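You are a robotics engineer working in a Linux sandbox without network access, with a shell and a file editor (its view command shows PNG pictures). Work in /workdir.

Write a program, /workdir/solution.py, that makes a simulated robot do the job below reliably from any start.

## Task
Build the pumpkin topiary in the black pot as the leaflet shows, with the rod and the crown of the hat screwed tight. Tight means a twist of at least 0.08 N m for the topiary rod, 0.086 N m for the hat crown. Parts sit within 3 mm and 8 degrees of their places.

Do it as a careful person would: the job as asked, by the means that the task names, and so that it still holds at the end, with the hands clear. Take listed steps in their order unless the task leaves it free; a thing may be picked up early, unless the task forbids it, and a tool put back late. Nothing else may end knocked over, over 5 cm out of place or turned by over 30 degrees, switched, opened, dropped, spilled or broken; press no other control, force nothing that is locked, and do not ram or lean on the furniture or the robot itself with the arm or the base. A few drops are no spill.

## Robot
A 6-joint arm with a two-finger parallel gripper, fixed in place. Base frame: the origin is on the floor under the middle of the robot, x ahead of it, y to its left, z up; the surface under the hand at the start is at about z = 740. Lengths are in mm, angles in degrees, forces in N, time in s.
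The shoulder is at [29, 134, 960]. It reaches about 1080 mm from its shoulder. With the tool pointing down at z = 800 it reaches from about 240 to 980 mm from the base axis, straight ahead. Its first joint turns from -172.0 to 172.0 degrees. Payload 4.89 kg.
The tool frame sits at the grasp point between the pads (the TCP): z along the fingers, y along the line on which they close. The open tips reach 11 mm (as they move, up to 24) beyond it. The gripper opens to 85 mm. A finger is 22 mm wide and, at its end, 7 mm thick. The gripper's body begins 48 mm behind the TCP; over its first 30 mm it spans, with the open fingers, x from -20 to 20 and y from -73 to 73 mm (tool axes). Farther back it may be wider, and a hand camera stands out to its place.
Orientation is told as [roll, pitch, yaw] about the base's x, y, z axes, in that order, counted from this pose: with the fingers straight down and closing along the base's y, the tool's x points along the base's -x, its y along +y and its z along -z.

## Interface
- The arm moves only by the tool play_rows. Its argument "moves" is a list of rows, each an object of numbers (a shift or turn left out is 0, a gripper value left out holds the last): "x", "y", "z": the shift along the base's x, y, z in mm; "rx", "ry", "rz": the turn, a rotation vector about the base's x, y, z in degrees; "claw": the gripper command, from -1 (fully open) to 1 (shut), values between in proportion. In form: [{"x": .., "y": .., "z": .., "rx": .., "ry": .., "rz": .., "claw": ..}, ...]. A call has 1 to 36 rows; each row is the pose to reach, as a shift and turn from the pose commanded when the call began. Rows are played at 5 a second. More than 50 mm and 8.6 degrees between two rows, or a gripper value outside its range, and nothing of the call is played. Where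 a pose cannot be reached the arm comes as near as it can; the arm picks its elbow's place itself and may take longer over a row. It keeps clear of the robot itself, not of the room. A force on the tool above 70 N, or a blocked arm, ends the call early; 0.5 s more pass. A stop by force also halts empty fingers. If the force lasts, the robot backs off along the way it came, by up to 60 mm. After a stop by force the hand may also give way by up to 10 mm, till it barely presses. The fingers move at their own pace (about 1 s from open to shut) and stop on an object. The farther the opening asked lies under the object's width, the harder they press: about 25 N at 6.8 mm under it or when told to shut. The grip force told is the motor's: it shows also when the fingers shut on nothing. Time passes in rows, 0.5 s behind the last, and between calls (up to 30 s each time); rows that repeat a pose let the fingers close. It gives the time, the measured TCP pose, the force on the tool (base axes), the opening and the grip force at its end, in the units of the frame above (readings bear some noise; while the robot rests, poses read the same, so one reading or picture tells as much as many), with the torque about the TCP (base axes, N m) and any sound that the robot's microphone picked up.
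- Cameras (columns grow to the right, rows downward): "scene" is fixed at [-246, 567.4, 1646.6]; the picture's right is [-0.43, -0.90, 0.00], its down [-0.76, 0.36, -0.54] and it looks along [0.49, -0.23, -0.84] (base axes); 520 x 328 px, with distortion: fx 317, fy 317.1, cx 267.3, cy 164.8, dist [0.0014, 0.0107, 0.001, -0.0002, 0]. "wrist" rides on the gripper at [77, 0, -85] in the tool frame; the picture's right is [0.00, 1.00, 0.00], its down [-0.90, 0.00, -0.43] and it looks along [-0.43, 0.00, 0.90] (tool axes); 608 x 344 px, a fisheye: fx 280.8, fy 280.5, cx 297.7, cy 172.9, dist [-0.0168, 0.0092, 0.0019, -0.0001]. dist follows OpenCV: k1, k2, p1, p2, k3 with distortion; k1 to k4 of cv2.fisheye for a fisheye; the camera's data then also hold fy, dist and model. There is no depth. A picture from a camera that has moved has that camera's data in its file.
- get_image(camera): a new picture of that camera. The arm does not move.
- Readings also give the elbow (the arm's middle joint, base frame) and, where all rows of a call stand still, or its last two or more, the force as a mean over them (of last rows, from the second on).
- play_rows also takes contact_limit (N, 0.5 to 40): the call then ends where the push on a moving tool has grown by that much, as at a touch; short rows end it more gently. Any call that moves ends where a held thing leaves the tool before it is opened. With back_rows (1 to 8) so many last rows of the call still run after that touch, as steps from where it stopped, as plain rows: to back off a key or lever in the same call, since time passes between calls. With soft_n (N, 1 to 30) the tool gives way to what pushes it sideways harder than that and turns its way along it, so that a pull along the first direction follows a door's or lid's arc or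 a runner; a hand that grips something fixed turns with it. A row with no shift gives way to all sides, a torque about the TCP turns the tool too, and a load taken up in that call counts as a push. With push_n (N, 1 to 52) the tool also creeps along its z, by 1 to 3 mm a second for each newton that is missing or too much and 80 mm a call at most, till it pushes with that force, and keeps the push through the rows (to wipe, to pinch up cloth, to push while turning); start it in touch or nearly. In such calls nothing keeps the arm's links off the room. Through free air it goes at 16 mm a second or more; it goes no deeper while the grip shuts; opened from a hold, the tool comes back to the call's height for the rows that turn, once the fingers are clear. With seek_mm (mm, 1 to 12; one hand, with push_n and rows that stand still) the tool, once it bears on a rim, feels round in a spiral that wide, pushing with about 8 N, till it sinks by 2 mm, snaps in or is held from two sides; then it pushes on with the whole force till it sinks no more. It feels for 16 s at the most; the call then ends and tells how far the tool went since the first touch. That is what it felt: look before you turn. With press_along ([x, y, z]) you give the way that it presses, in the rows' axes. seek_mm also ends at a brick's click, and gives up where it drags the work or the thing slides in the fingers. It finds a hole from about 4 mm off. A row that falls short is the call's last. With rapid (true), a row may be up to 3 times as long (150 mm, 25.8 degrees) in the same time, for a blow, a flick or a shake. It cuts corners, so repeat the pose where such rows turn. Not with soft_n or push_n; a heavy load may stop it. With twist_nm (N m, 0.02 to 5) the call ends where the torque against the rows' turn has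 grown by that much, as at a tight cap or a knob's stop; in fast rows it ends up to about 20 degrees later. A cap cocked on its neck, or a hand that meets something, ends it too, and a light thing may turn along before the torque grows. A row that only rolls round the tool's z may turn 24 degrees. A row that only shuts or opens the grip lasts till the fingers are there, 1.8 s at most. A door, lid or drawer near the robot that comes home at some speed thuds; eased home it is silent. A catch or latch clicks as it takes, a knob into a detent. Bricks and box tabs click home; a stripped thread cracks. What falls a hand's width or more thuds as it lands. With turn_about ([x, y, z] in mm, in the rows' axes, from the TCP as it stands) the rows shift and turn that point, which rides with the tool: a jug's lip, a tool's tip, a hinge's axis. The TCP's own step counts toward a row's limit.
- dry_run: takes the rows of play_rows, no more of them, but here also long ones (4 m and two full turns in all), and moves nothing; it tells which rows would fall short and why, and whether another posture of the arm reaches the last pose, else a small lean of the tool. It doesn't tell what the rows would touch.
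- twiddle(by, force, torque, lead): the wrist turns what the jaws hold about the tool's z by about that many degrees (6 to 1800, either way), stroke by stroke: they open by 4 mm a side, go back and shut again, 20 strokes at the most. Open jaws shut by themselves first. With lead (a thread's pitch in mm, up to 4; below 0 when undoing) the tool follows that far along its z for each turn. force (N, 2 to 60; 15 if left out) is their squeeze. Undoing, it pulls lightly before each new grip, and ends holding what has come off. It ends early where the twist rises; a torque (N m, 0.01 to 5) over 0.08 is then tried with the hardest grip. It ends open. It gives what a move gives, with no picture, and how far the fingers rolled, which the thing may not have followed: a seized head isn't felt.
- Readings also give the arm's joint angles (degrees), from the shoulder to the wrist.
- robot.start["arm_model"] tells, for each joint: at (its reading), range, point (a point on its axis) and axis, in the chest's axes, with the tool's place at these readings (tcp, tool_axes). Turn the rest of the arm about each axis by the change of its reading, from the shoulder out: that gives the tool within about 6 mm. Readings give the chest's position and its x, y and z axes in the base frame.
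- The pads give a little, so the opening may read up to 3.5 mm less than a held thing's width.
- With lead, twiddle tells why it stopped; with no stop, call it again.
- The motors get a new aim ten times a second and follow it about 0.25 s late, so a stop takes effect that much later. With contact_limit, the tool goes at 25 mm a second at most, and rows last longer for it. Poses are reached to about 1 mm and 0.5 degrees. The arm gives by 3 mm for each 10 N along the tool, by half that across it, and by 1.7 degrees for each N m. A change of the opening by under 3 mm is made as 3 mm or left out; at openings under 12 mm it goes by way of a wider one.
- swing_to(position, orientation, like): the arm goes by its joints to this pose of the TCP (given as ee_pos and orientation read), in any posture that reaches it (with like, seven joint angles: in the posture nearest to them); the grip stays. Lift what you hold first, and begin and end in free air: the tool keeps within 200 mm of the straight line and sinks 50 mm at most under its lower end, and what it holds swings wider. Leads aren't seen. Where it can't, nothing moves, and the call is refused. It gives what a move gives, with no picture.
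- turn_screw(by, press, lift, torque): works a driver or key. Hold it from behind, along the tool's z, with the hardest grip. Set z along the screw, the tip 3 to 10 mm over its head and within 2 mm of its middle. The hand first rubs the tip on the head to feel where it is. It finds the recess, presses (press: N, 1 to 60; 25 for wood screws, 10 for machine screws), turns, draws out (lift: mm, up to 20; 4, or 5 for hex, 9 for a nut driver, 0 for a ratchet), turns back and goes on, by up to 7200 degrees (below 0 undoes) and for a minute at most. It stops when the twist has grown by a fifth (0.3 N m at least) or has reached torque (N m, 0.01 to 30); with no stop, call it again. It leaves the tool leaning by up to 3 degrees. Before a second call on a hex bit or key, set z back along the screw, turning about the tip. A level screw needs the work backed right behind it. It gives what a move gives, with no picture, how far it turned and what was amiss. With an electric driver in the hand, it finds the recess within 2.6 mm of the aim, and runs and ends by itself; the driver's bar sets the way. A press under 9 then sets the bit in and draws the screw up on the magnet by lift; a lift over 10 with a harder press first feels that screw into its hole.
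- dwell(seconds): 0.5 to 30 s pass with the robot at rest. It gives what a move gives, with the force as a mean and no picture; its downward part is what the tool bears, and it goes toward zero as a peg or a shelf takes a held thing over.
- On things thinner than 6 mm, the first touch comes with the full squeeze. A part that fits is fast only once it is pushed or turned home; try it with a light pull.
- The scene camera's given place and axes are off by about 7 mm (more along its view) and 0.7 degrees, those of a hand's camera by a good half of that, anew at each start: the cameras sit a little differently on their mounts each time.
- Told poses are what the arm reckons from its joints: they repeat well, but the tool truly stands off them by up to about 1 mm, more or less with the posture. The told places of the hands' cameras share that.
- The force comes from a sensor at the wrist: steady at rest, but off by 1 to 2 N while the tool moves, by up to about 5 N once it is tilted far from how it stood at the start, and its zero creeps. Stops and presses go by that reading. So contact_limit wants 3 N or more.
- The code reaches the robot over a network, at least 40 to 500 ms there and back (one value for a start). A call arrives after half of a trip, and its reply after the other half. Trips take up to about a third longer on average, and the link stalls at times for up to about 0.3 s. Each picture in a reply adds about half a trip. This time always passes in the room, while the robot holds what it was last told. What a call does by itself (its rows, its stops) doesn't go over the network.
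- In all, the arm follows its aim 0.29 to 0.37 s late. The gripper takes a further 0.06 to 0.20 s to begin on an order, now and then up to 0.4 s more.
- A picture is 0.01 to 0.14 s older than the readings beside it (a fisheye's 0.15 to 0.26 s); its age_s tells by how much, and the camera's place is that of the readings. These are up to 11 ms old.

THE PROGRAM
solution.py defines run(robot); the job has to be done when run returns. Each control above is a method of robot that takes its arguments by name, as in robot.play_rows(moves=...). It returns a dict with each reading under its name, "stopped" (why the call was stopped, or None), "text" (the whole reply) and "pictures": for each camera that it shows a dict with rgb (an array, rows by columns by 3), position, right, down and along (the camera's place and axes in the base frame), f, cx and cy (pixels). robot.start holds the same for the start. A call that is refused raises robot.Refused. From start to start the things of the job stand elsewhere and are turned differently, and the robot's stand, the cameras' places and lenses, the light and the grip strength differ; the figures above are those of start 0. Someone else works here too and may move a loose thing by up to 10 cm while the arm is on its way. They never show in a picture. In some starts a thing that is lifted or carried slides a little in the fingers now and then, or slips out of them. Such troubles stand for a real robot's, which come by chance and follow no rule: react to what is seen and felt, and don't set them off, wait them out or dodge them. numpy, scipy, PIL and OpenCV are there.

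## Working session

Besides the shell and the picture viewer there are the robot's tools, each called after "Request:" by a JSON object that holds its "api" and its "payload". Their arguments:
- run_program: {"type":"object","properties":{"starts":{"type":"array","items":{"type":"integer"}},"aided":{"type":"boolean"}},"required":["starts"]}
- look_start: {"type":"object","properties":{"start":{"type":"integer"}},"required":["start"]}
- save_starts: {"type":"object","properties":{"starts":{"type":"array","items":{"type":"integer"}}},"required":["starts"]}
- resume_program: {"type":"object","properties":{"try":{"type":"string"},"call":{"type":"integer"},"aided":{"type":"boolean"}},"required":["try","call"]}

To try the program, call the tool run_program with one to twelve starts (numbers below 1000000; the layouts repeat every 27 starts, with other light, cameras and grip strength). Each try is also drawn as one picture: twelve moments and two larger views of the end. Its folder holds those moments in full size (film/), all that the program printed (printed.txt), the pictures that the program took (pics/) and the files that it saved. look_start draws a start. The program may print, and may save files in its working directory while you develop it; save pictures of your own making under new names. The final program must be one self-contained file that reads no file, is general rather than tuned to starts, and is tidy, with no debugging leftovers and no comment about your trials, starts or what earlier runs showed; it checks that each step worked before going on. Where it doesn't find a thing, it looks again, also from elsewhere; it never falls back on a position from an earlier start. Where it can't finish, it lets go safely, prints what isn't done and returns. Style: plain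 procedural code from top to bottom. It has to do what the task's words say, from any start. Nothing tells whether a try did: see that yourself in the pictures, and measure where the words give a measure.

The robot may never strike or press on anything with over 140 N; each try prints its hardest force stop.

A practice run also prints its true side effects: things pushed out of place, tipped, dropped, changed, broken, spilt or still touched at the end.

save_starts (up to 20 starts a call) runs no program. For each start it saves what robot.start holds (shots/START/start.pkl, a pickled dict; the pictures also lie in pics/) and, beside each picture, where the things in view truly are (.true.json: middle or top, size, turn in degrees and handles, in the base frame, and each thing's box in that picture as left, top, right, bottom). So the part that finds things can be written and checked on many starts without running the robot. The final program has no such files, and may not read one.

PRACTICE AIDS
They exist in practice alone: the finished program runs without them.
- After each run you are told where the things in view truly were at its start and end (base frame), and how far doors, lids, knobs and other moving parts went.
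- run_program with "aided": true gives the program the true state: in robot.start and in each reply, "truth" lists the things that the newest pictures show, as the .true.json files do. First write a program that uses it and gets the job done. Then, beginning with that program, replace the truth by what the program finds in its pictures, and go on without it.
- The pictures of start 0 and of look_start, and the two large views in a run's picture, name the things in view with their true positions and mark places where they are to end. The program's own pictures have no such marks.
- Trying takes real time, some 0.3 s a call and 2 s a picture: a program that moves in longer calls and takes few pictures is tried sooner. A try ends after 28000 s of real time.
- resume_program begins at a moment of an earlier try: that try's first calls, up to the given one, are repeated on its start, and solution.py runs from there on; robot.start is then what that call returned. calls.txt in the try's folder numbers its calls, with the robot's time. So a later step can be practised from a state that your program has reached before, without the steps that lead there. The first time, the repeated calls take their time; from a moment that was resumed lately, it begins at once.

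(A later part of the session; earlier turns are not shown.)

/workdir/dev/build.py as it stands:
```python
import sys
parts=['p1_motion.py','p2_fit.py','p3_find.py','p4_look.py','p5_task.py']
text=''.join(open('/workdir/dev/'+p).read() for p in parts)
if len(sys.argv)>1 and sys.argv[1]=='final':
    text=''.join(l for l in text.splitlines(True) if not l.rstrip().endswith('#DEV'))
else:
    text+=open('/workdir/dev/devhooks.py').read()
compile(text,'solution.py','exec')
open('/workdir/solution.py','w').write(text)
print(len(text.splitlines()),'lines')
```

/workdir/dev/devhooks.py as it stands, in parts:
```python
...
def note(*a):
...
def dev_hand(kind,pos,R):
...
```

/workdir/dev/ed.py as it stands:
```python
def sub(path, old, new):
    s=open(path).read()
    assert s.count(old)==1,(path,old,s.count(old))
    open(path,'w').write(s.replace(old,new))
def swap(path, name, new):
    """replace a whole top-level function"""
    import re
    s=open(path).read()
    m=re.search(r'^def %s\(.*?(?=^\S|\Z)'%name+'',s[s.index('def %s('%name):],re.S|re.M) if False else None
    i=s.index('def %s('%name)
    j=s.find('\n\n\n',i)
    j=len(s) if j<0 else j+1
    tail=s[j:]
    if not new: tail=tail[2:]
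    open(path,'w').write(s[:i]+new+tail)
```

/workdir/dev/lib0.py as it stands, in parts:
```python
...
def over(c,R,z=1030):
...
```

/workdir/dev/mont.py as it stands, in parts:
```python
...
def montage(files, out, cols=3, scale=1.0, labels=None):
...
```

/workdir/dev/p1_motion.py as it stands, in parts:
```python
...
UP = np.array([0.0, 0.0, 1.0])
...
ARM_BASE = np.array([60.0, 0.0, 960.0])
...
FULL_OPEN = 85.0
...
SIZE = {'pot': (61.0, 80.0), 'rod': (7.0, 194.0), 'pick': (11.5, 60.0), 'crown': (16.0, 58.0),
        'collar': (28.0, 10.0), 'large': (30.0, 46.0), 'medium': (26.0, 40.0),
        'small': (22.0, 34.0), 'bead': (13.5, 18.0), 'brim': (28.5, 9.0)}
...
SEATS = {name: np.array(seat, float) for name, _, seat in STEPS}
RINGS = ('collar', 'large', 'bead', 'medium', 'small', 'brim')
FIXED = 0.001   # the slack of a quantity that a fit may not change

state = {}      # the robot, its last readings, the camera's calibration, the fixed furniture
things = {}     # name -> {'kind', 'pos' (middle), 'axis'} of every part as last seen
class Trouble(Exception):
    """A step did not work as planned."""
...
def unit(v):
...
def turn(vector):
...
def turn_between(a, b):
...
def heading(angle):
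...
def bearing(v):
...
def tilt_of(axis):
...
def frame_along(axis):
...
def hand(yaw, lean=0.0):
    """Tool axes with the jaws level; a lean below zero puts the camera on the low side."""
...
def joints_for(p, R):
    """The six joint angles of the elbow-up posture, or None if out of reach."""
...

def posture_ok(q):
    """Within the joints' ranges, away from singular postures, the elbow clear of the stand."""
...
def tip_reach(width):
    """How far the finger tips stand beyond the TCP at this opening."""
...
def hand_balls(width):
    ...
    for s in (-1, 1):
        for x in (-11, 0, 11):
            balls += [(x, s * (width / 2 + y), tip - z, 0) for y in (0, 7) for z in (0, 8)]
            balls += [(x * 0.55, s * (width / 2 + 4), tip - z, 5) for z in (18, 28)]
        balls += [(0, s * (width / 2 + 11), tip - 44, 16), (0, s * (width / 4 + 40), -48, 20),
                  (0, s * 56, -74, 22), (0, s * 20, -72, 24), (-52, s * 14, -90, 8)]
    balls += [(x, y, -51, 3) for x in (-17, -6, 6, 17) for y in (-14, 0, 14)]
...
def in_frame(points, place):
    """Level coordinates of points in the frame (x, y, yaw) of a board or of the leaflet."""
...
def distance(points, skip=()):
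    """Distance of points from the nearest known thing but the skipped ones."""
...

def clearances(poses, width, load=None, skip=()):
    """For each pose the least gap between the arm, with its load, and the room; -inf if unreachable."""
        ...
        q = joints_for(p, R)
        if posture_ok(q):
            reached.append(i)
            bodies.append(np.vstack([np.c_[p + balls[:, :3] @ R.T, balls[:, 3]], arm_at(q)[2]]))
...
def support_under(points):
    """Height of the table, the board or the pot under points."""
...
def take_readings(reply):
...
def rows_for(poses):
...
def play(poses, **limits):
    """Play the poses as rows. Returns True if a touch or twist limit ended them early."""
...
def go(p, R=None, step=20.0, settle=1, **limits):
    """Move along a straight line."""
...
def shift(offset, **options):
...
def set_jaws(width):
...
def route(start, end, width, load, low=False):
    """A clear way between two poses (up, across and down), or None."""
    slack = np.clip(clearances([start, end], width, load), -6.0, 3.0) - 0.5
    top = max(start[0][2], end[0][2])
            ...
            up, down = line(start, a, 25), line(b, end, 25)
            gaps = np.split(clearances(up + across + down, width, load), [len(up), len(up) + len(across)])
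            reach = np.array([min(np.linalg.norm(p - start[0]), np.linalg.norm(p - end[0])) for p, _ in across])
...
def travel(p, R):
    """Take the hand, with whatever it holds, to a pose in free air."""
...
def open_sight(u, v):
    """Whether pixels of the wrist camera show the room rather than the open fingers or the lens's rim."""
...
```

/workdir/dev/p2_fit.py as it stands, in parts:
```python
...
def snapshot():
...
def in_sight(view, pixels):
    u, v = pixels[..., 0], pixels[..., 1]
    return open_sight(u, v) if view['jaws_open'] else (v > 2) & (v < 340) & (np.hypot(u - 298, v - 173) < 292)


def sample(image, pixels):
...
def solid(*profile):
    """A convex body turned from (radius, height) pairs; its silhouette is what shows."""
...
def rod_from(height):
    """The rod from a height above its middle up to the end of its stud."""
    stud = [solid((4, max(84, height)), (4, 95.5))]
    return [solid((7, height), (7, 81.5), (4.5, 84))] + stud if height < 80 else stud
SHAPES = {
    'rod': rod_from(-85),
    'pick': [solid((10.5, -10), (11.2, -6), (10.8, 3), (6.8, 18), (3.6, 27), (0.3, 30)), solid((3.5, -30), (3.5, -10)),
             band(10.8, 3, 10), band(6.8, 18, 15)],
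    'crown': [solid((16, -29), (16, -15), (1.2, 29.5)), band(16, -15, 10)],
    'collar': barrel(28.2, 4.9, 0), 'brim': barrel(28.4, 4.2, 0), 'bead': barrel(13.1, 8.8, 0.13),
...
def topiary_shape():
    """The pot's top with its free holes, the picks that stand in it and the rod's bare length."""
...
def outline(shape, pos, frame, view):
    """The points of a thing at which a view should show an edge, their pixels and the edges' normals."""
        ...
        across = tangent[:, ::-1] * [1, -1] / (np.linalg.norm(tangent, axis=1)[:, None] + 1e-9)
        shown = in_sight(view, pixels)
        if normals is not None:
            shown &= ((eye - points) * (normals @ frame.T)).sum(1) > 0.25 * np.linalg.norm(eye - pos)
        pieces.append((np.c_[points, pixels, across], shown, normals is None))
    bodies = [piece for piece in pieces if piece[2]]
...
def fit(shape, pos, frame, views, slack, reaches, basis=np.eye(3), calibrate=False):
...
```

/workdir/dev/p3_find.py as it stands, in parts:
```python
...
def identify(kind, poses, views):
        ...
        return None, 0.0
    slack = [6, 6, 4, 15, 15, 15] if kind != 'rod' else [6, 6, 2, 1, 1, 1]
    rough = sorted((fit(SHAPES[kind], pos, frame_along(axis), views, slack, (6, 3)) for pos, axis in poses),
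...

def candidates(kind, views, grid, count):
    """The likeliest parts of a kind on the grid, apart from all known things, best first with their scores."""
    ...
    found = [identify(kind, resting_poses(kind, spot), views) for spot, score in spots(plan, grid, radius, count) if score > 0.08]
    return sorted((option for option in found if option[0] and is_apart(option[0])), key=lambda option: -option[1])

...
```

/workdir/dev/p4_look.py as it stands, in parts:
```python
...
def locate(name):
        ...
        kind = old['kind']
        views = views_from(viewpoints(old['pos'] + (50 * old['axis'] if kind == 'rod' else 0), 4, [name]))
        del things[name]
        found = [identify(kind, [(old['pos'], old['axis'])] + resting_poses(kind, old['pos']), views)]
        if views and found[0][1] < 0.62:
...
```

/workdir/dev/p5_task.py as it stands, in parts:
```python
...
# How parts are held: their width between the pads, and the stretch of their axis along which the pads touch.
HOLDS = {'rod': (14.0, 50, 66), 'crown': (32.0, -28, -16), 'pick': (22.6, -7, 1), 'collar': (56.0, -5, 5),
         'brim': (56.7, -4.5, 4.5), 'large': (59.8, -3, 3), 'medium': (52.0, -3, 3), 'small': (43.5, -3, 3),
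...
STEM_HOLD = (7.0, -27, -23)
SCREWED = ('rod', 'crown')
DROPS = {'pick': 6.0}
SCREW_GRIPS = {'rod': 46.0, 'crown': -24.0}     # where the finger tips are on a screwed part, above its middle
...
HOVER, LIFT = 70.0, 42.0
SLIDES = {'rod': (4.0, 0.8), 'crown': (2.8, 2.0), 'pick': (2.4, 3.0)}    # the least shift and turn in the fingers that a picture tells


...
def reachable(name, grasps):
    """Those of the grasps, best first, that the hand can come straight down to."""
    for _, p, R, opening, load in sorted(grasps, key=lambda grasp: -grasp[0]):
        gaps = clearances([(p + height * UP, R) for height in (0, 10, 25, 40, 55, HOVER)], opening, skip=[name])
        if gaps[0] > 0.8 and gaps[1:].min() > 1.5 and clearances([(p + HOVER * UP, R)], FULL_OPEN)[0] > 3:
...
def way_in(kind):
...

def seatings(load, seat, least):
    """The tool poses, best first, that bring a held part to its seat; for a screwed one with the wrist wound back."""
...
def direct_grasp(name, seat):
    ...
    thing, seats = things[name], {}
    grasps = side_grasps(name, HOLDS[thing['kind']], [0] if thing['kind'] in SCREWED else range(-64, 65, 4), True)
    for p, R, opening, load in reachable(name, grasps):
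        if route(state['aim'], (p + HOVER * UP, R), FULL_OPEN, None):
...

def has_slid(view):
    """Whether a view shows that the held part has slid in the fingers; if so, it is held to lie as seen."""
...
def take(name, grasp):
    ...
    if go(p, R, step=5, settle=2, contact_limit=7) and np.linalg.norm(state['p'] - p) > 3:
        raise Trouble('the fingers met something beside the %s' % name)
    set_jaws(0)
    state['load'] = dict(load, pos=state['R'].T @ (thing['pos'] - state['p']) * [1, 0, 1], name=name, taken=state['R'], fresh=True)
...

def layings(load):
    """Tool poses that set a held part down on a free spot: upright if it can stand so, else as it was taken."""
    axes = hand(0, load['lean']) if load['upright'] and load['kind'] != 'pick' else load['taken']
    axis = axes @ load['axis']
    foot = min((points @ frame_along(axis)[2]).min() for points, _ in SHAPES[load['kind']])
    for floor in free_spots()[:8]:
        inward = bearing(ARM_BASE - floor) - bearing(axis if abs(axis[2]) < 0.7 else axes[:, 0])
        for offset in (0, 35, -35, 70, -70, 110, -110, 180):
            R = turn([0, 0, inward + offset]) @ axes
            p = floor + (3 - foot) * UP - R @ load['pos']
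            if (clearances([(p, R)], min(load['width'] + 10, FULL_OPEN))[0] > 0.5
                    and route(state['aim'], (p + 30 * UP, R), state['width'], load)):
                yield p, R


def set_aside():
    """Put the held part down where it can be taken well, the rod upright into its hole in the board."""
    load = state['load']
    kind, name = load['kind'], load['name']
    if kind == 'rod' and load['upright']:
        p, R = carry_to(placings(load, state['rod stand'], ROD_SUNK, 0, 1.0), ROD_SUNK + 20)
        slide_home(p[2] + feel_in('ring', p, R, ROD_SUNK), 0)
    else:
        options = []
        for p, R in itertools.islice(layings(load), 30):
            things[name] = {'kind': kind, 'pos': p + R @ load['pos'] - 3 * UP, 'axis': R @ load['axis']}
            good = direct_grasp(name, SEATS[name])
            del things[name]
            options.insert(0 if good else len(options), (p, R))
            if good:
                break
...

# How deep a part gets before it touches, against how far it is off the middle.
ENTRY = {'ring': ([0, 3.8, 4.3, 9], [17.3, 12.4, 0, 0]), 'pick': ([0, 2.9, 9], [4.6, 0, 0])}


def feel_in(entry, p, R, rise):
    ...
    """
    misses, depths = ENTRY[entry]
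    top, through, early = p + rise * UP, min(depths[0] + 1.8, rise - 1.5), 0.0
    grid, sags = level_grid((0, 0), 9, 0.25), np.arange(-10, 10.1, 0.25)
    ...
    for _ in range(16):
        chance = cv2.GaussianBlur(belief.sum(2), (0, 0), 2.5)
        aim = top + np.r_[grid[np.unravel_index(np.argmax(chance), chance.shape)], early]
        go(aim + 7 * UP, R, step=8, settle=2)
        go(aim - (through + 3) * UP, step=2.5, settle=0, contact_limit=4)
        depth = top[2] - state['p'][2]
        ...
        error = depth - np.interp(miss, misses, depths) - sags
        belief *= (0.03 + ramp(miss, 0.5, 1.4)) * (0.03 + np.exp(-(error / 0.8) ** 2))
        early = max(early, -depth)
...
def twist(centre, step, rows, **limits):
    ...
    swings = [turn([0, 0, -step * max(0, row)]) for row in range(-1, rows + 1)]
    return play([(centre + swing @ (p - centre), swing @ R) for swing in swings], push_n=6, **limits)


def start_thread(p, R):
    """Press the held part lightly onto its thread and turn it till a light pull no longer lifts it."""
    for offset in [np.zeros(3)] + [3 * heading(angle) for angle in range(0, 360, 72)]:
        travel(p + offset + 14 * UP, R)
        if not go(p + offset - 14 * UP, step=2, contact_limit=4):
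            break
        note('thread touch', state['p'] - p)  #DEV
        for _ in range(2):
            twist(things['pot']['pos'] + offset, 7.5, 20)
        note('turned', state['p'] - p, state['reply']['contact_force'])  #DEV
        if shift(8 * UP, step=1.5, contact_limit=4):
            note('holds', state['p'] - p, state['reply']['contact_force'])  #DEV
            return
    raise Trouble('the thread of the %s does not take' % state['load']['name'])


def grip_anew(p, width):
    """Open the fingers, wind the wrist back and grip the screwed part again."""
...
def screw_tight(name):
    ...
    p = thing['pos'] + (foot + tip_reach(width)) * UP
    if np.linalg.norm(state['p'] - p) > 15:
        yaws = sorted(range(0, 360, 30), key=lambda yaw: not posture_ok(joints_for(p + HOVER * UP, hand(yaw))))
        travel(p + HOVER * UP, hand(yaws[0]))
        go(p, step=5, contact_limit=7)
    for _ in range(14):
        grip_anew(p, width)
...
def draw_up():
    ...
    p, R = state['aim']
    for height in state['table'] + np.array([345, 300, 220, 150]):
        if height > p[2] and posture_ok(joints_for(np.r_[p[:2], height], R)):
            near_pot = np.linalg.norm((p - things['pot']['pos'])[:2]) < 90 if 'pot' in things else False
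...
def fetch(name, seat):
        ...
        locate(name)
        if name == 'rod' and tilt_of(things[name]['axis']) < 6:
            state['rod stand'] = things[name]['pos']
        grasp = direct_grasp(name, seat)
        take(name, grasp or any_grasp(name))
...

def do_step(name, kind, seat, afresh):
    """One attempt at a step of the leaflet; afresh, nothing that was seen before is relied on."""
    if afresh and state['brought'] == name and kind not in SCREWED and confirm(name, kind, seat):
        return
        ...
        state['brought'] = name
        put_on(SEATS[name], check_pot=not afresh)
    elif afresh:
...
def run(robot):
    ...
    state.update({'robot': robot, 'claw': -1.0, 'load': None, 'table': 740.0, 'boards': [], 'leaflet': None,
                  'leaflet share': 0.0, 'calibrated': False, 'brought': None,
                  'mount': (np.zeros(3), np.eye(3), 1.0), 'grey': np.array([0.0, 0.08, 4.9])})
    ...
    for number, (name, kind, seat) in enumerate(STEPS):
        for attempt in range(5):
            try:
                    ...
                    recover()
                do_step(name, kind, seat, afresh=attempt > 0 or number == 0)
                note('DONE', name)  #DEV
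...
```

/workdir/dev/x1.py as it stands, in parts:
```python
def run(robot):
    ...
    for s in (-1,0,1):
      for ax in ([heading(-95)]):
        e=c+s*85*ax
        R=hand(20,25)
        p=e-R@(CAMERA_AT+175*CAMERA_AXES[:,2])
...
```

View /workdir/dev/m1.png

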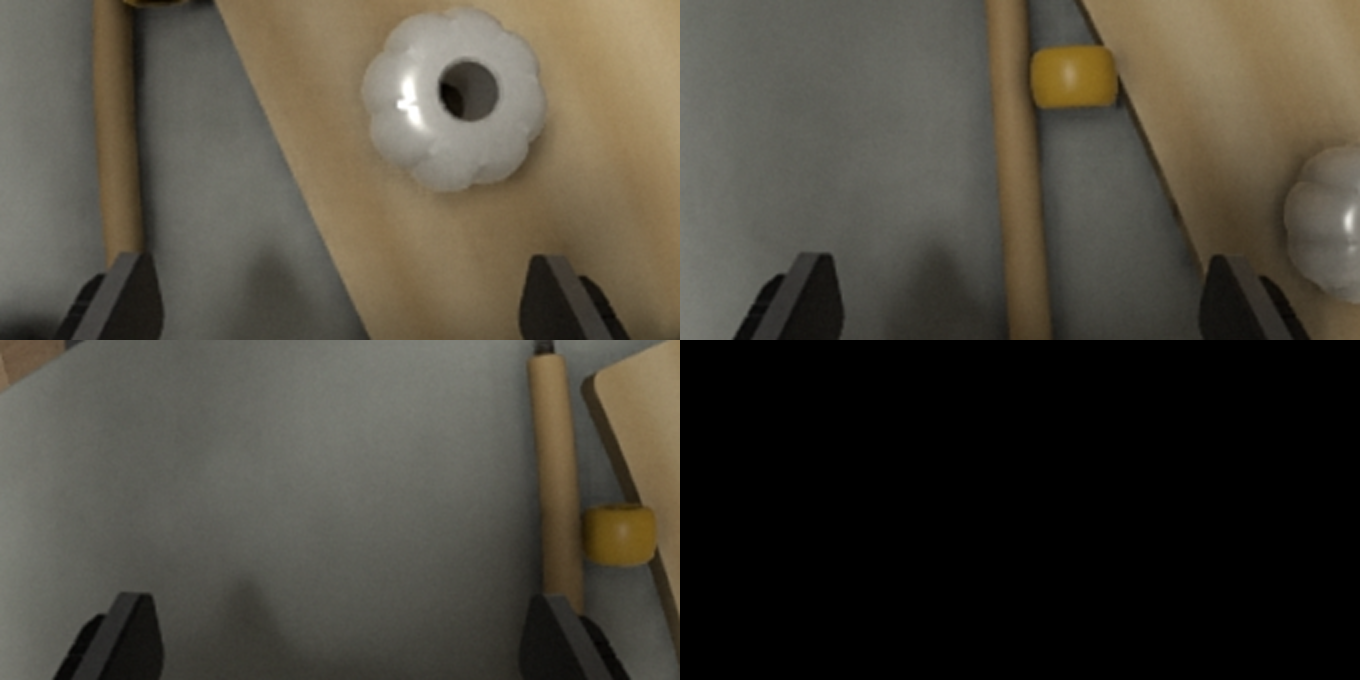

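```bash
cd /workdir; sed -i 's/heading(-95)/heading(24)/; s/hand(20,25)/hand(114,25)/' dev/x1.py; cat dev/p1_motion.py dev/x1.py dev/devhooks.py > solution.py
```

```text
(no output)
```

Request:
{"api": "resume_program", "payload": {"try": "022_start0", "call": 207, "aided": true}}

```text
start 0: the program ran to its end; ended at 532 s after 14 calls; force stops 0; side effects: none; picture: runs/028_start0/film.png
truly, at the start (base frame, mm): topiary pot middle [356.0, 412.0, 780.0], turned -150.0 degrees; leaf collar middle [244.0, 654.0, 753.0], turned -70.0 degrees; large bored pumpkin middle [13.0, 546.0, 775.0], turned -150.0 degrees; spacer bead middle [19.0, 633.0, 749.0], turned -40.0 degrees; medium bored pumpkin middle [177.0, 520.0, 772.0], turned 122.0 degrees; spacer bead middle [191.0, 407.0, 749.0], turned -22.0 degrees; small bored pumpkin middle [493.0, 200.0, 783.0], turned -45.0 degrees; hat brim middle [156.0, 718.0, 754.0], turned -144.0 degrees; candy corn pick middle [582.0, 65.0, 751.0], turned -66.0 degrees; candy corn pick middle [358.0, 49.0, 751.0], turned -29.0 degrees; topiary rod middle [617.0, 190.0, 841.0], turned -45.0 degrees; hat crown middle [433.0, 139.0, 795.0], turned -45.0 degrees; topiary fittings board middle [525.0, 167.0, 753.0], turned -45.0 degrees
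truly, at the end (base frame, mm): topiary pot middle [356.0, 412.0, 780.0], turned -150.0 degrees; leaf collar middle [244.0, 654.0, 753.0], turned -70.0 degrees; large bored pumpkin middle [13.0, 546.0, 775.0], turned -150.0 degrees; spacer bead middle [19.0, 633.0, 749.0], turned -40.0 degrees; medium bored pumpkin middle [177.0, 520.0, 772.0], turned 122.0 degrees; spacer bead middle [167.0, 418.0, 754.0], turned 102.0 degrees; small bored pumpkin middle [493.0, 200.0, 783.0], turned -45.0 degrees; hat brim middle [156.0, 718.0, 754.0], turned -144.0 degrees; candy corn pick middle [396.0, 436.0, 830.0], turned -85.0 degrees; candy corn pick middle [315.0, 388.0, 830.0], turned -46.0 degrees; topiary rod middle [199.0, 411.0, 747.0], turned 114.0 degrees; hat crown middle [433.0, 139.0, 795.0], turned -45.0 degrees; topiary parts board middle [141.0, 552.0, 746.0], turned -45.0 degrees; topiary leaflet middle [536.0, 617.0, 873.0], turned -48.0 degrees; topiary fittings board middle [525.0, 168.0, 753.0], turned -45.0 degrees
{'name': 'topiary rod', 'centre': [199.0, 411.0, 747.0], 'size': [14.0, 14.0, 194.0], 'yaw': 114.0, 'tilt': 90, 'foot_top_z': [739.0, 755.0]}
```

```bash
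cd /workdir; python3 - <<'E'
import glob,cv2,sys
sys.path.insert(0,'dev')
from mont import montage
P=sorted(glob.glob('/workdir/runs/028_start0/pics/*wrist*.png'))[-3:]
montage([cv2.imread(p)[140:210,240:360] for p in (P[0],P[2])],'dev/m1.png',cols=2,scale=5)
E
```

```text
(no output)
```

View /workdir/dev/m1.png

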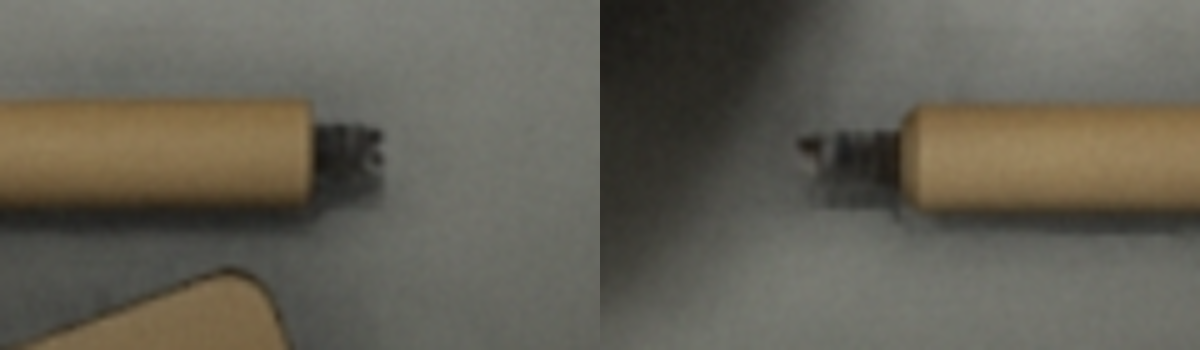

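```bash
cd /workdir; grep -h "in hand" runs/02[012]_*/log.txt | awk '{$1="";$2="";print}' | sort | cut -c10-100 | grep -v -E "^ (rod|crown|pick)"; grep -h -E "thread touch|turned|holds" runs/02[12]_*/log.txt | awk '{$2="";print}' | cut -c1-60 | paste - - - | head -24
```

```text
 bead 0.35 0.55 [1.0 -0.2 1.2] 0.7 lean 32 w26.8 true[0.6 0.6 -0.0]t1
 bead 0.51 0.51 [2.3 1.0 -3.0] -2.0 lean -64 w26.4 true[-0.6 0.3 0.3]t180
 bead 0.52 0.52 [1.4 0.1 0.4] -1.1 lean 32 w26.4 true[-0.6 -0.0 -0.5]t0
 bead 0.56 0.56 [0.9 0.0 -1.9] -2.2 lean 24 w26.9 true[-60.0 -0.9 136.4]t0
 bead 0.59 0.59 [-1.7 -0.0 2.6] 0.1 lean -32 w26.4 true[78.6 1.0 126.4]t0
 bead 0.62 0.62 [0.2 -0.1 -1.6] -1.7 lean 32 w26.4 true[-0.5 0.0 -0.2]t0
 bead 0.62 0.62 [0.8 0.1 -0.9] -1.2 lean 32 w26.9 true[0.6 0.2 -0.1]t1
 bead 0.64 0.64 [0.6 0.8 -2.0] -1.7 lean 32 w26.9 true[-0.4 -0.2 0.2]t0
 bead 0.72 0.72 [2.0 -0.3 -3.0] 0.1 lean 32 w26.2 true[-0.8 -0.4 -0.9]t1
 bead 0.73 0.73 [-0.4 0.3 1.0] 2.2 lean -36 w26.4 true[87.5 -0.2 120.7]t0
 brim 0.52 0.52 [-0.3 0.1 1.4] 0.8 lean 0 w55.9 true[0.8 0.5 -0.1]t0
 brim 0.57 0.57 [-1.8 0.3 0.4] 0.5 lean -20 w56.4 true[-0.6 -0.6 -0.9]t1
 brim 0.70 0.70 [-0.6 -0.4 1.2] -0.0 lean 0 w56.8 true[-0.2 -0.1 -0.6]t1
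 brim 0.72 0.72 [-0.4 -0.4 0.9] 1.1 lean 4 w56.9 true[-0.0 0.1 0.4]t0
 brim 0.73 0.73 [-1.4 -0.1 1.2] 1.0 lean 0 w56.3 true[0.5 0.1 0.7]t0
 collar 0.55 0.55 [-0.5 0.0 1.1] -0.7 lean -40 w55.6 true[-0.1 0.2 -0.5]t1
 collar 0.55 0.55 [-0.9 -0.0 2.5] -1.0 lean -40 w55.6 true[0.8 0.4 0.5]t1
 collar 0.58 0.58 [0.7 0.1 -0.9] 0.5 lean -40 w55.0 true[0.6 -0.1 -0.7]t1
 collar 0.60 0.60 [0.3 0.6 -0.4] -0.3 lean -40 w55.0 true[-0.1 -0.0 0.2]t1
 collar 0.63 0.63 [-1.9 0.4 1.6] 0.0 lean -40 w56.0 true[-0.6 -1.1 -0.1]t0
 large 0.46 0.46 [0.1 -0.4 -1.1] 3.6 lean -40 w59.7 true[-0.5 -0.4 -0.1]t0
 large 0.51 0.51 [-1.3 -0.5 0.7] -3.8 lean -40 w59.5 true[0.3 0.4 -0.9]t1
 large 0.62 0.62 [-0.0 0.0 -0.2] -1.5 lean -40 w58.9 true[-0.7 0.1 0.7]t0
 large 0.64 0.64 [-0.5 -0.3 -0.3] 2.5 lean -40 w58.8 true[0.4 -0.9 0.1]t1
 large 0.72 0.72 [0.1 0.6 -0.3] 1.6 lean -40 w58.8 true[-0.0 -0.5 0.2]t0
 medium 0.41 0.41 [-1.1 0.0 2.0] -0.4 lean 32 w50.8 true[-0.1 0.5 0.6]t0
 medium 0.46 0.46 [-1.3 0.1 1.2] -1.6 lean 32 w51.5 true[-0.0 -0.3 0.3]t0
 medium 0.52 0.52 [-1.2 0.6 0.5] -3.2 lean -44 w50.9 true[-1.0 0.0 0.1]t1
 medium 0.61 0.61 [0.5 -0.0 -0.4] 2.9 lean -32 w50.8 true[1.0 -0.8 -0.3]t0
 medium 0.63 0.63 [-0.3 0.1 1.0] 0.4 lean -40 w50.9 true[0.5 0.4 -0.8]t179
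 small 0.58 0.58 [0.7 0.2 0.8] -1.1 lean 0 w43.2 true[0.7 0.7 -0.1]t1
 small 0.59 0.59 [0.5 -0.1 -0.9] -0.8 lean 0 w43.5 true[-0.7 -0.7 -0.2]t0
 small 0.63 0.63 [0.5 0.7 0.0] -0.6 lean 0 w43.7 true[0.0 0.1 -0.1]t0
 small 0.65 0.65 [0.3 0.1 0.1] -0.5 lean 0 w42.8 true[0.2 0.5 -0.1]t0
 small 0.69 0.69 [1.0 -0.3 -0.2] -0.8 lean 0 w43.6 true[1.1 -0.4 -0.3]t0
427  thread touch [-0.3 -0.2 14.2]	438  turned [0.3 -0.1 -15.2] (0.00 -0.50 -0.40)	710  thread touch [0.1 0.2 3.2]
720  turned [5.0 -1.1 1.8] (0.10 2.90 6.50)	722  holds [4.5 -1.3 1.8] (0.50 1.80 -0.50)	1551  thread touch [0.6 0.2 -3.1]
1562  turned [0.1 0.2 -4.2] (0.50 2.50 7.00)	1563  holds [0.1 0.3 -4.1] (0.00 1.50 -0.80)	316  thread touch [0.3 -0.5 -1.2]
327  turned [-0.0 0.2 -2.3] (-0.50 -3.50 6.00)	328  holds [-0.1 0.7 -2.2] (0.50 -1.50 0.30)	1191  thread touch [0.4 -0.6 -3.1]
1201  turned [0.5 0.4 -4.2] (0.50 -3.20 7.00)	1203  holds [0.5 0.3 -4.2] (0.50 -2.10 -0.30)	395  thread touch [0.0 0.4 -1.5]
405  turned [-0.3 -0.4 -2.4] (1.90 2.60 4.10)	407  holds [-0.2 -0.1 -2.5] (1.00 1.40 -1.50)	1326  thread touch [-0.3 0.2 -3.2]
1337  turned [-0.2 -0.0 -4.5] (2.50 0.00 3.70)	1338  holds [-0.7 -0.0 -4.3] (2.30 -0.10 -1.10)	386  thread touch [-0.8 0.0 0.5]
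396  turned [-0.6 0.0 -0.7] (-1.40 -0.80 6.80)	398  holds [-0.4 0.0 -0.7] (-1.60 0.00 -0.60)	1507  thread touch [-0.3 -0.0 -3.3]
1517  turned [0.2 0.9 -4.3] (-2.80 -1.30 5.60)	1519  holds [0.0 0.7 -4.3] (-2.10 -0.10 -0.30)	416  thread touch [0.1 0.1 -1.5]
426  turned [0.1 0.2 -2.4] (0.80 2.00 6.90)	428  holds [0.0 0.1 -2.3] (0.60 1.80 -0.80)	1280  thread touch [0.1 -0.1 -3.1]
1291  turned [0.3 0.3 -4.2] (0.40 -0.20 4.70)	1292  holds [0.4 0.3 -4.1] (0.40 -0.30 -0.80)	
```

```bash
cd /workdir; rm -rf dev_bak2; cp -r dev dev_bak2; cat > /tmp/e1.py <<'E'
import sys; sys.path.insert(0,'/workdir/dev')
from ed import *
P1,P2,P3,P4,P5=['/workdir/dev/'+n for n in ('p1_motion.py','p2_fit.py','p3_find.py','p4_look.py','p5_task.py')]
sub(P1,"RINGS = (","SCREWED = ('rod', 'crown')\nRINGS = (")
sub(P5,"SCREWED = ('rod', 'crown')\n","")
sub(P1,"FIXED = 0.001 ","""LOWEST_JOINTS, HIGHEST_JOINTS = np.array([-160, -16, 14, -60, 18, -168]), np.array([160, 105, 154, 262, 162, 168])
FIXED = 0.001 """)
swap(P1,'posture_ok','''def posture_ok(q, leeway=0.0):
    """Within the joints' ranges, away from singular postures, the elbow clear of the stand."""
    return (q is not None and (q > LOWEST_JOINTS - leeway).all() and (q < HIGHEST_JOINTS + leeway).all()
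            and q[1] > (q[0] - 65) / 3 - 15 - leeway)
''')
sub(P1,'''        for x in (-11, 0, 11):
            balls += [(x, s * (width / 2 + y), tip - z, 0) for y in (0, 7) for z in (0, 8)]
            balls += [(x * 0.55, s * (width / 2 + 4), tip - z, 5) for z in (18, 28)]
''','''        for x in (-11, 0, 11):
            balls += [(x, s * (width / 2 + y), tip - z, 0) for y in (0, 7) for z in (0, 8)]
            balls += [(x * 0.8, s * (width / 2 + 12), tip - z, 0) for z in (5, 14, 23)]
            balls += [(x * 0.5, s * (width / 2 + 6), tip - z, 6) for z in (18, 28)]
''')
sub(P1,"def clearances(poses, width, load=None, skip=()):","def clearances(poses, width, load=None, skip=(), leeway=0.0):")
sub(P1,"        if posture_ok(q):\n            reached","        if posture_ok(q, leeway):\n            reached")
sub(P1,"slack = np.clip(clearances([start, end], width, load), -6.0, 3.0) - 0.5","slack = np.clip(clearances([start, end], width, load, leeway=2.5), -6.0, 3.0) - 0.5")
sub(P1,"gaps = np.split(clearances(up + across + down, width, load), [len(up), len(up) + len(across)])",
"gaps = np.split(clearances(up + across + down, width, load, leeway=2.5), [len(up), len(up) + len(across)])")

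sub(P2,"    'rod': rod_from(-85),","    'rod': rod_from(-88) + [solid((4, -97), (4, -88))],")
sub(P2,"solid((4, max(84, height)), (4, 95.5))]","solid((4, max(84, height)), (4, 94), (2, 97))]")

sub(P3,"    slack = [6, 6, 4, 15, 15, 15] if kind != 'rod' else [6, 6, 2, 1, 1, 1]","    slack = [6, 6, 4] + [1.5 if kind == 'rod' else 15] * 3")
sub(P3,'''def candidates(kind, views, grid, count):''','''def lying_rods(views, grid, count):
    """The thin brown lines on the grid that look most like the rod, each as the poses that it may have."""
    def pattern(x, y):
        return contrast((np.abs(x) < 85) & (np.abs(y) < 6), (np.abs(x) < 100) & (np.abs(y) < 20))
    cells = round(30 / (grid[0, 1, 0] - grid[0, 0, 0]))
    plan = plan_view(views, 'brown', grid, support_under(grid) + 8)[0]
    plan = cv2.morphologyEx(plan, cv2.MORPH_TOPHAT, np.ones((cells, cells)))
    for _ in range(count):
        place = best_place([(plan, pattern)], grid, range(0, 180, 3))[0]
        plan[(np.abs(in_frame(grid, place)) < [100, 12]).all(2)] = 0
        points = np.r_[place[:2], 0] + np.linspace(-88, 88, 9)[:, None] * heading(place[2])
        points[:, 2] = support_under(points) + SIZE['rod'][0]
        axes = [heading(place[2]), unit(points[4] - points[0]), unit(points[8] - points[4])]
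        middles = [points[4]] * 3 + [(points[0] + points[8]) / 2]
        yield [(middle, way * axis) for middle, axis in zip(middles, axes + [unit(points[8] - points[0])]) for way in (1, -1)]


def candidates(kind, views, grid, count):''')
sub(P3,'''    return sorted((option for option in found if option[0] and is_apart(option[0]))''','''    if kind == 'rod' and all(score < 0.5 for _, score in found):
        found += [identify(kind, poses, views) for poses in lying_rods(views, grid, 2 * count)]
    return sorted((option for option in found if option[0] and is_apart(option[0]))''')
sub(P4,"old['pos'] + (50 * old['axis'] if kind == 'rod' else 0), 4, [name]))","old['pos'] + (kind == 'rod') * 50 * old['axis'][2] * UP, 4, [name]))")
sub(P4,"found = [identify(kind, [(old['pos'], old['axis'])] + resting_poses(kind, old['pos']), views)]",
"""poses = [(old['pos'], way * old['axis']) for way in (1, -1)] + resting_poses(kind, old['pos'])
        found = [identify(kind, poses, views)]""")

# --- task
sub(P5,"HOLDS = {'rod': (14.0, 50, 66),","HOLDS = {'rod': (14.0, 36, 52),")
sub(P5,"SLIDES = {'rod': (4.0, 0.8), 'crown': (2.8, 2.0), 'pick': (2.4, 3.0)}    # the least shift and turn in the fingers that a picture tells\n","")
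sub(P5,'''    """Those of the grasps, best first, that the hand can come straight down to."""
    for _, p, R, opening, load in sorted(grasps, key=lambda grasp: -grasp[0]):
''','''    """Those of the grasps, best first, that the hand can come straight down to and that have not failed before."""
    for _, p, R, opening, load in sorted(grasps, key=lambda grasp: -grasp[0]):
        if any(np.linalg.norm(p - place) < 6 and abs(R[:, 1] @ axes[:, 1]) > 0.97 for place, axes in state['blocked']):
            continue
''')
swap(P5,'seatings','''def room_to_turn(p, R, load):
    """How many steps of 7.5 degrees, 40 at the most, the hand can turn a held part clockwise on its thread."""
    centre, swings = p + R @ load['pos'], [turn([0, 0, -15 * step]) for step in range(1, 21)]
    gaps = clearances([(centre + swing @ (p - centre), swing @ R) for swing in swings], load['width'] + 10, skip=['rod'])
    return 2 * int(np.cumprod(gaps > 3).sum())


def seatings(load, seat, least):
    """The tool poses, best first, that bring a held part to its seat; for a screwed one with room to turn."""
    place = things['pot']['pos'] + things['pot']['frame'] @ seat
    rise, drop = way_in(load['kind'])
    options = placings(load, place, rise, drop, least)
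    if load['kind'] not in SCREWED:
        return options
    rooms = [room_to_turn(p + rise * UP, R, load) for p, R in options]
    return [options[i] for i in np.argsort(np.negative(rooms), kind='stable') if rooms[i] >= 14]
''')
sub(P5,"    grasps = side_grasps(name, HOLDS[thing['kind']], [0] if thing['kind'] in SCREWED else range(-64, 65, 4), True)\n",
"""    lean = {'crown': 0, 'rod': 88}.get(thing['kind'], 64)
    grasps = side_grasps(name, HOLDS[thing['kind']], range(-lean, lean + 1, 4), True)
""")
swap(P5,'has_slid','''def check_hold(view):
    """Look how the held part lies in the fingers, and follow it if it has slid. Returns the share of it that was found."""
    load, p, R = state['load'], state['p'], state['R']
    pos, frame, shape = p + R @ load['pos'], frame_along(R @ load['axis']), SHAPES[load['kind']]
    unmoved = fit(shape, pos, frame, [view], [1, 0.7, 1, 0.3, 0.3, 0.3], (5, 3, 2), basis=R)[2]
    pivot, fits = p + (tip_reach(load['width']) - 8) * R[:, 2], []
    for angle, sink in itertools.product((0, -8, 8, -16, 16), (0, 5, 11, 18, 26)):
        swing = turn(angle * R[:, 1])
        fits.append(fit(shape, pivot + swing @ (pos - pivot - sink * UP), swing @ frame, [view],
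                        [3, 1, 3, 1, 4, 1], (8, 5, 3, 2), basis=R))
    seen, turned, share = best_fit(fits)
    moved, swung = R.T @ (seen - pos), turn_between(frame, turned) @ R[:, 1]
    note('in hand', load['kind'], '%.2f %.2f' % (unmoved, share), moved, '%.1f' % swung, 'lean %.0f w%.1f' % (load['lean'], state['width']), dev_hand(load['kind'], pos, R))  #DEV
    if share < max(0.5, unmoved + 0.22):
        return unmoved
    load['pos'], load['lean'] = load['pos'] + moved * [1, 0, 1], load['lean'] - swung
    load['axis'] = hand(0, load['lean']).T @ UP
    note('SLID', load['lean'], load['axis'], R.T @ turned[:, 2])  #DEV
    return share
''')
sub(P5,"""> 3:
        raise Trouble('the fingers met""","""> 3:
        state['blocked'].append((p, R))
        note('met at', R.T @ (state['p'] - p), state['reply']['contact_force'])  #DEV
        raise Trouble('the fingers met""")
sub(P5,"'calibrated': False, 'brought': None,","'calibrated': False, 'brought': None, 'blocked': [],")
swap(P5,'layings','''def layings(load):
    """Tool poses that set a held part down on a free spot, each with the pose in which the part will then rest.

    It is set upright if it can stand so, else laid down: as it was taken or, if it stood, leaning far over.
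    """
    axes, radius = load['taken'], SIZE[load['kind']][0]
    if load['upright'] and load['kind'] not in ('pick', 'rod'):
        axes = hand(0, load['lean'])
    elif load['kind'] in ('pick', 'rod') and (axes @ load['axis'])[2] > 0.5:
        axes = hand(0, load['lean'] + (68 if load['lean'] <= 0 else -68))
    axis = axes @ load['axis']
    foot = min((points @ frame_along(axis)[2]).min() for points, _ in SHAPES[load['kind']])
    for floor in free_spots()[:8]:
        inward = bearing(ARM_BASE - floor) - bearing(axis if abs(axis[2]) < 0.7 else axes[:, 0])
        for offset in (0, 35, -35, 70, -70, 110, -110, 180):
            R = turn([0, 0, inward + offset]) @ axes
            p = floor + (3 - foot) * UP - R @ load['pos']
            lying = R @ load['axis'] if load['kind'] != 'rod' else heading(bearing(R @ load['axis']))
            bed = floor + (radius + 12) * UP + np.linspace(-0.55, 0.55, 12)[:, None] * SIZE[load['kind']][1] * lying * [1, 1, 0]
            if (clearances([(p, R)], min(load['width'] + 10, FULL_OPEN))[0] > 0.5 and distance(bed).min() > radius + 11
                    and route(state['aim'], (p + 45 * UP, R), state['width'], load)):
                yield p, R, {'kind': load['kind'], 'pos': floor + (radius if load['kind'] == 'rod' else -foot) * UP, 'axis': lying}
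''')
swap(P5,'set_aside','''def set_aside():
    """Put the held part down, if possible where it can then be taken straight to its seat."""
    name, options = state['load']['name'], []
    for p, R, things[name] in itertools.islice(layings(state['load']), 30):
        options.append((direct_grasp(name, SEATS[name]) is not None, p, R, things.pop(name)))
        if options[-1][0]:
            break
    if not options:
        raise Trouble('no place to put down the %s' % name)
    _, p, R, resting = max(options, key=lambda option: option[0])
    travel(p + 45 * UP, R)
    go(p - 12 * UP, step=3, contact_limit=4)
    let_go(60)
    things[name] = resting
''')
sub(P5,'''# How deep a part gets before it touches, against how far it is off the middle.
ENTRY = {'ring': ([0, 3.8, 4.3, 9], [17.3, 12.4, 0, 0]), 'pick': ([0, 2.9, 9], [4.6, 0, 0])}
''','''# How far off the middle a part may be, how deep it then gets, how far off it still slips in, and the push for that.
ENTRY = {'ring': ([0, 3.8, 4.3], [17.3, 12.4, 0], 1.0, 4), 'pick': ([0, 2.2, 3.0], [4.6, 2.5, 0], 2.2, 10)}
''')
sub(P5,"    misses, depths = ENTRY[entry]\n","    misses, depths, catch, push = ENTRY[entry]\n")
sub(P5,"cv2.GaussianBlur(belief.sum(2), (0, 0), 2.5)","cv2.GaussianBlur(belief.sum(2), (0, 0), 2.5 * catch)")
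sub(P5,"go(aim - (through + 3) * UP, step=2.5, settle=0, contact_limit=4)","go(aim - (through + 3) * UP, step=2.2, settle=0, contact_limit=push)")
sub(P5,"(0.03 + ramp(miss, 0.5, 1.4))","(0.03 + ramp(miss, catch - 0.5, catch + 0.4))")
sub(P5,"swing @ R) for swing in swings], push_n=6, **limits)","swing @ R) for swing in swings],\n                push_n=6, press_along=[0, 0, -1], **limits)")
swap(P5,'start_thread','''def start_thread(p, R):
    """Press the held part lightly onto its thread and turn it till a light pull no longer lifts it."""
    rows = room_to_turn(p, R, state['load'])
    for offset in [np.zeros(3)] + [4 * heading(angle) for angle in range(0, 360, 72)]:
        travel(p + offset + 16 * UP, R)
        touched = go(p + offset - 12 * UP, step=2, contact_limit=4)
        note('thread touch', touched, rows, state['p'] - p)  #DEV
        if not touched or state['p'][2] > p[2] + 10:
            break
        for _ in range(2):
            twist(things['pot']['pos'] + offset, 7.5, rows // 2)
        note('turned', state['p'] - p, state['reply']['contact_force'])  #DEV
        if shift(8 * UP, step=1.5, contact_limit=4):
            note('holds', state['p'] - p, state['reply']['contact_force'])  #DEV
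            return
    raise Trouble('the thread of the %s does not take' % state['load']['name'])
''')
sub(P5,'''    if np.linalg.norm(state['p'] - p) > 15:
        yaws = sorted(range(0, 360, 30), key=lambda yaw: not posture_ok(joints_for(p + HOVER * UP, hand(yaw))))
        travel(p + HOVER * UP, hand(yaws[0]))
        go(p, step=5, contact_limit=7)
''','''    if np.linalg.norm(state['p'] - p) > 25:
        yaws = sorted(range(0, 360, 30), key=lambda yaw: not posture_ok(joints_for(p + HOVER * UP, hand(yaw))))
        travel(p + HOVER * UP, hand(yaws[0]))
        if go(p, step=5, contact_limit=7):
            raise Trouble('the fingers met something beside the %s' % name)
''')
swap(P5,'put_on','''def pot_is_there(view):
    """Whether a view over the held part leaves no doubt that the topiary stands where it stood."""
    pot, load = things['pot'], state['load']
    hidden = cover(np.zeros(view['rgb'].shape[:2], np.uint8), view, state['p'] + state['R'] @ load['pos']
                   + SHAPES[load['kind']][0][0] @ frame_along(state['R'] @ load['axis']).T, 1)
    view = dict(view, hidden=cv2.dilate(hidden, np.ones((9, 9))))
    if len(outline(topiary_shape(), pot['pos'], pot['frame'], view)[0]) < 30:
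        return True
    pos, _, share = fit(topiary_shape(), pot['pos'], pot['frame'], [view], [2, 2, FIXED, FIXED, FIXED, 2], (6, 4, 2))
    note('over pot %.2f' % share, pos - pot['pos'], len(outline(topiary_shape(), pot['pos'], pot['frame'], view)[0]))  #DEV
    return share > 0.25 and np.linalg.norm(pos - pot['pos']) < 4


def put_on(seat, wary):
    """Carry the held part to the topiary and bring it to its seat; if wary, only when it is seen to be held well."""
    load = state['load']
    kind, name = load['kind'], load['name']
    rise, drop = way_in(kind)
    p, R = carry_to(seatings(load, seat, 1.0), rise + 20)
    view, held = snapshot(), load['pos']
    if check_hold(view) < (0.4 if kind == 'rod' else 0.2) and wary:
        raise Trouble('the %s has shifted in the fingers' % name)
    if not pot_is_there(view):
        measure_topiary()
        held = None
    if load['pos'] is not held:
        p, R = carry_to(seatings(load, seat, 1.0), rise + 20)
    if kind in SCREWED:
        start_thread(p + rise * UP, R)
        state['load'] = None
        things[name] = {'kind': kind, 'pos': things['pot']['pos'] + seat, 'axis': UP, 'seat': seat}
        if abs(load['lean']) > 5:
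            let_go(70)
    else:
        slide_home(p[2] + feel_in('pick' if kind == 'pick' else 'ring', p, R, rise), drop)
        let_go(rise + 30)
''')
sub(P2,'''    return open_sight(u, v) if view['jaws_open'] else (v > 2) & (v < 340) & (np.hypot(u - 298, v - 173) < 292)
''','''    if view['jaws_open']:
        return open_sight(u, v)
    return (v > 2) & (v < 340) & (np.hypot(u - 298, v - 173) < 292)
''')
sub(P2,'''        shown = in_sight(view, pixels)
''','''        shown = in_sight(view, pixels)
        if 'hidden' in view:
            shown &= sample(view['hidden'], pixels[None])[0] == 0
''')
sub(P5,"put_on(SEATS[name], check_pot=not afresh)","put_on(SEATS[name], wary=attempt < 2)")
sub(P5,'''def do_step(name, kind, seat, afresh):
    """One attempt at a step of the leaflet; afresh, nothing that was seen before is relied on."""
''','''def do_step(name, kind, seat, attempt):
    """One attempt at a step of the leaflet; after a failed one, nothing that was seen before is relied on."""
    afresh = attempt > 0 or not state['calibrated']
''')
sub(P5,"do_step(name, kind, seat, afresh=attempt > 0 or number == 0)","do_step(name, kind, seat, attempt)")
sub(P5,"for attempt in range(5):","for attempt in range(7):")
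sub(P5,'''        if name == 'rod' and tilt_of(things[name]['axis']) < 6:
            state['rod stand'] = things[name]['pos']
''','')
sub(P5,'''    for height in state['table'] + np.array([345, 300, 220, 150]):
        if height > p[2] and posture_ok(joints_for(np.r_[p[:2], height], R)):''','''    for height in state['table'] + np.array([345, 300, 220, 150, 90]):
        if height > p[2] and posture_ok(joints_for(np.r_[p[:2], height], R), leeway=2):''')
E
python3 /tmp/e1.py && python3 dev/build.py
```

```text
1624 lines
```

```bash
cd /workdir; python3 - <<'E'
import sys; sys.path.insert(0,'/workdir/dev')
from ed import *
P5='/workdir/dev/p5_task.py'
sub(P5,'''    for p, R, things[name] in itertools.islice(layings(state['load']), 30):
        options.append((direct_grasp(name, SEATS[name]) is not None, p, R, things.pop(name)))
''','''    for p, R, resting in itertools.islice(layings(state['load']), 30):
        things[name] = resting
        options.append((direct_grasp(name, SEATS[name]) is not None, p, R, resting))
        del things[name]
''')
open('/workdir/dev/devhooks.py','a').write('''
DEV_DROPS=[]
_travel=travel
def travel(p,R):
    load=state['load']
    if load and load['name'] in DEV_DROPS:
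        DEV_DROPS.remove(load['name'])
        rng=np.random.default_rng(int(abs(state['p']*10).sum()))
        poses=route(state['aim'],(p,R),state['width'],load,low=True)
        k=int(rng.uniform(0,0.85)*len(poses))
        if k>8: play(poses[:k-6]); poses=poses[k-6:]; k=6
        rows=rows_for(poses[:k+4])
        for r in rows[k:]: r['claw']=max(-1,1-2*(state['width']+10)/85)
        take_readings(state['robot'].play_rows(moves=rows)); play([state['aim']]*2)
        note('DROPPED',load['name'],poses[k][0])
        set_jaws(0)
        raise Trouble('test drop')
    _travel(p,R)
''')
s=open('/workdir/dev/build.py').read()
s=s.replace("    text+=open('/workdir/dev/devhooks.py').read()\n","    text+=open('/workdir/dev/devhooks.py').read().replace('DEV_DROPS=[]','DEV_DROPS=%r'%sys.argv[1:])\n")
open('/workdir/dev/build.py','w').write(s)
E
python3 dev/build.py rod 'hat crown'
```

```text
1644 lines
```

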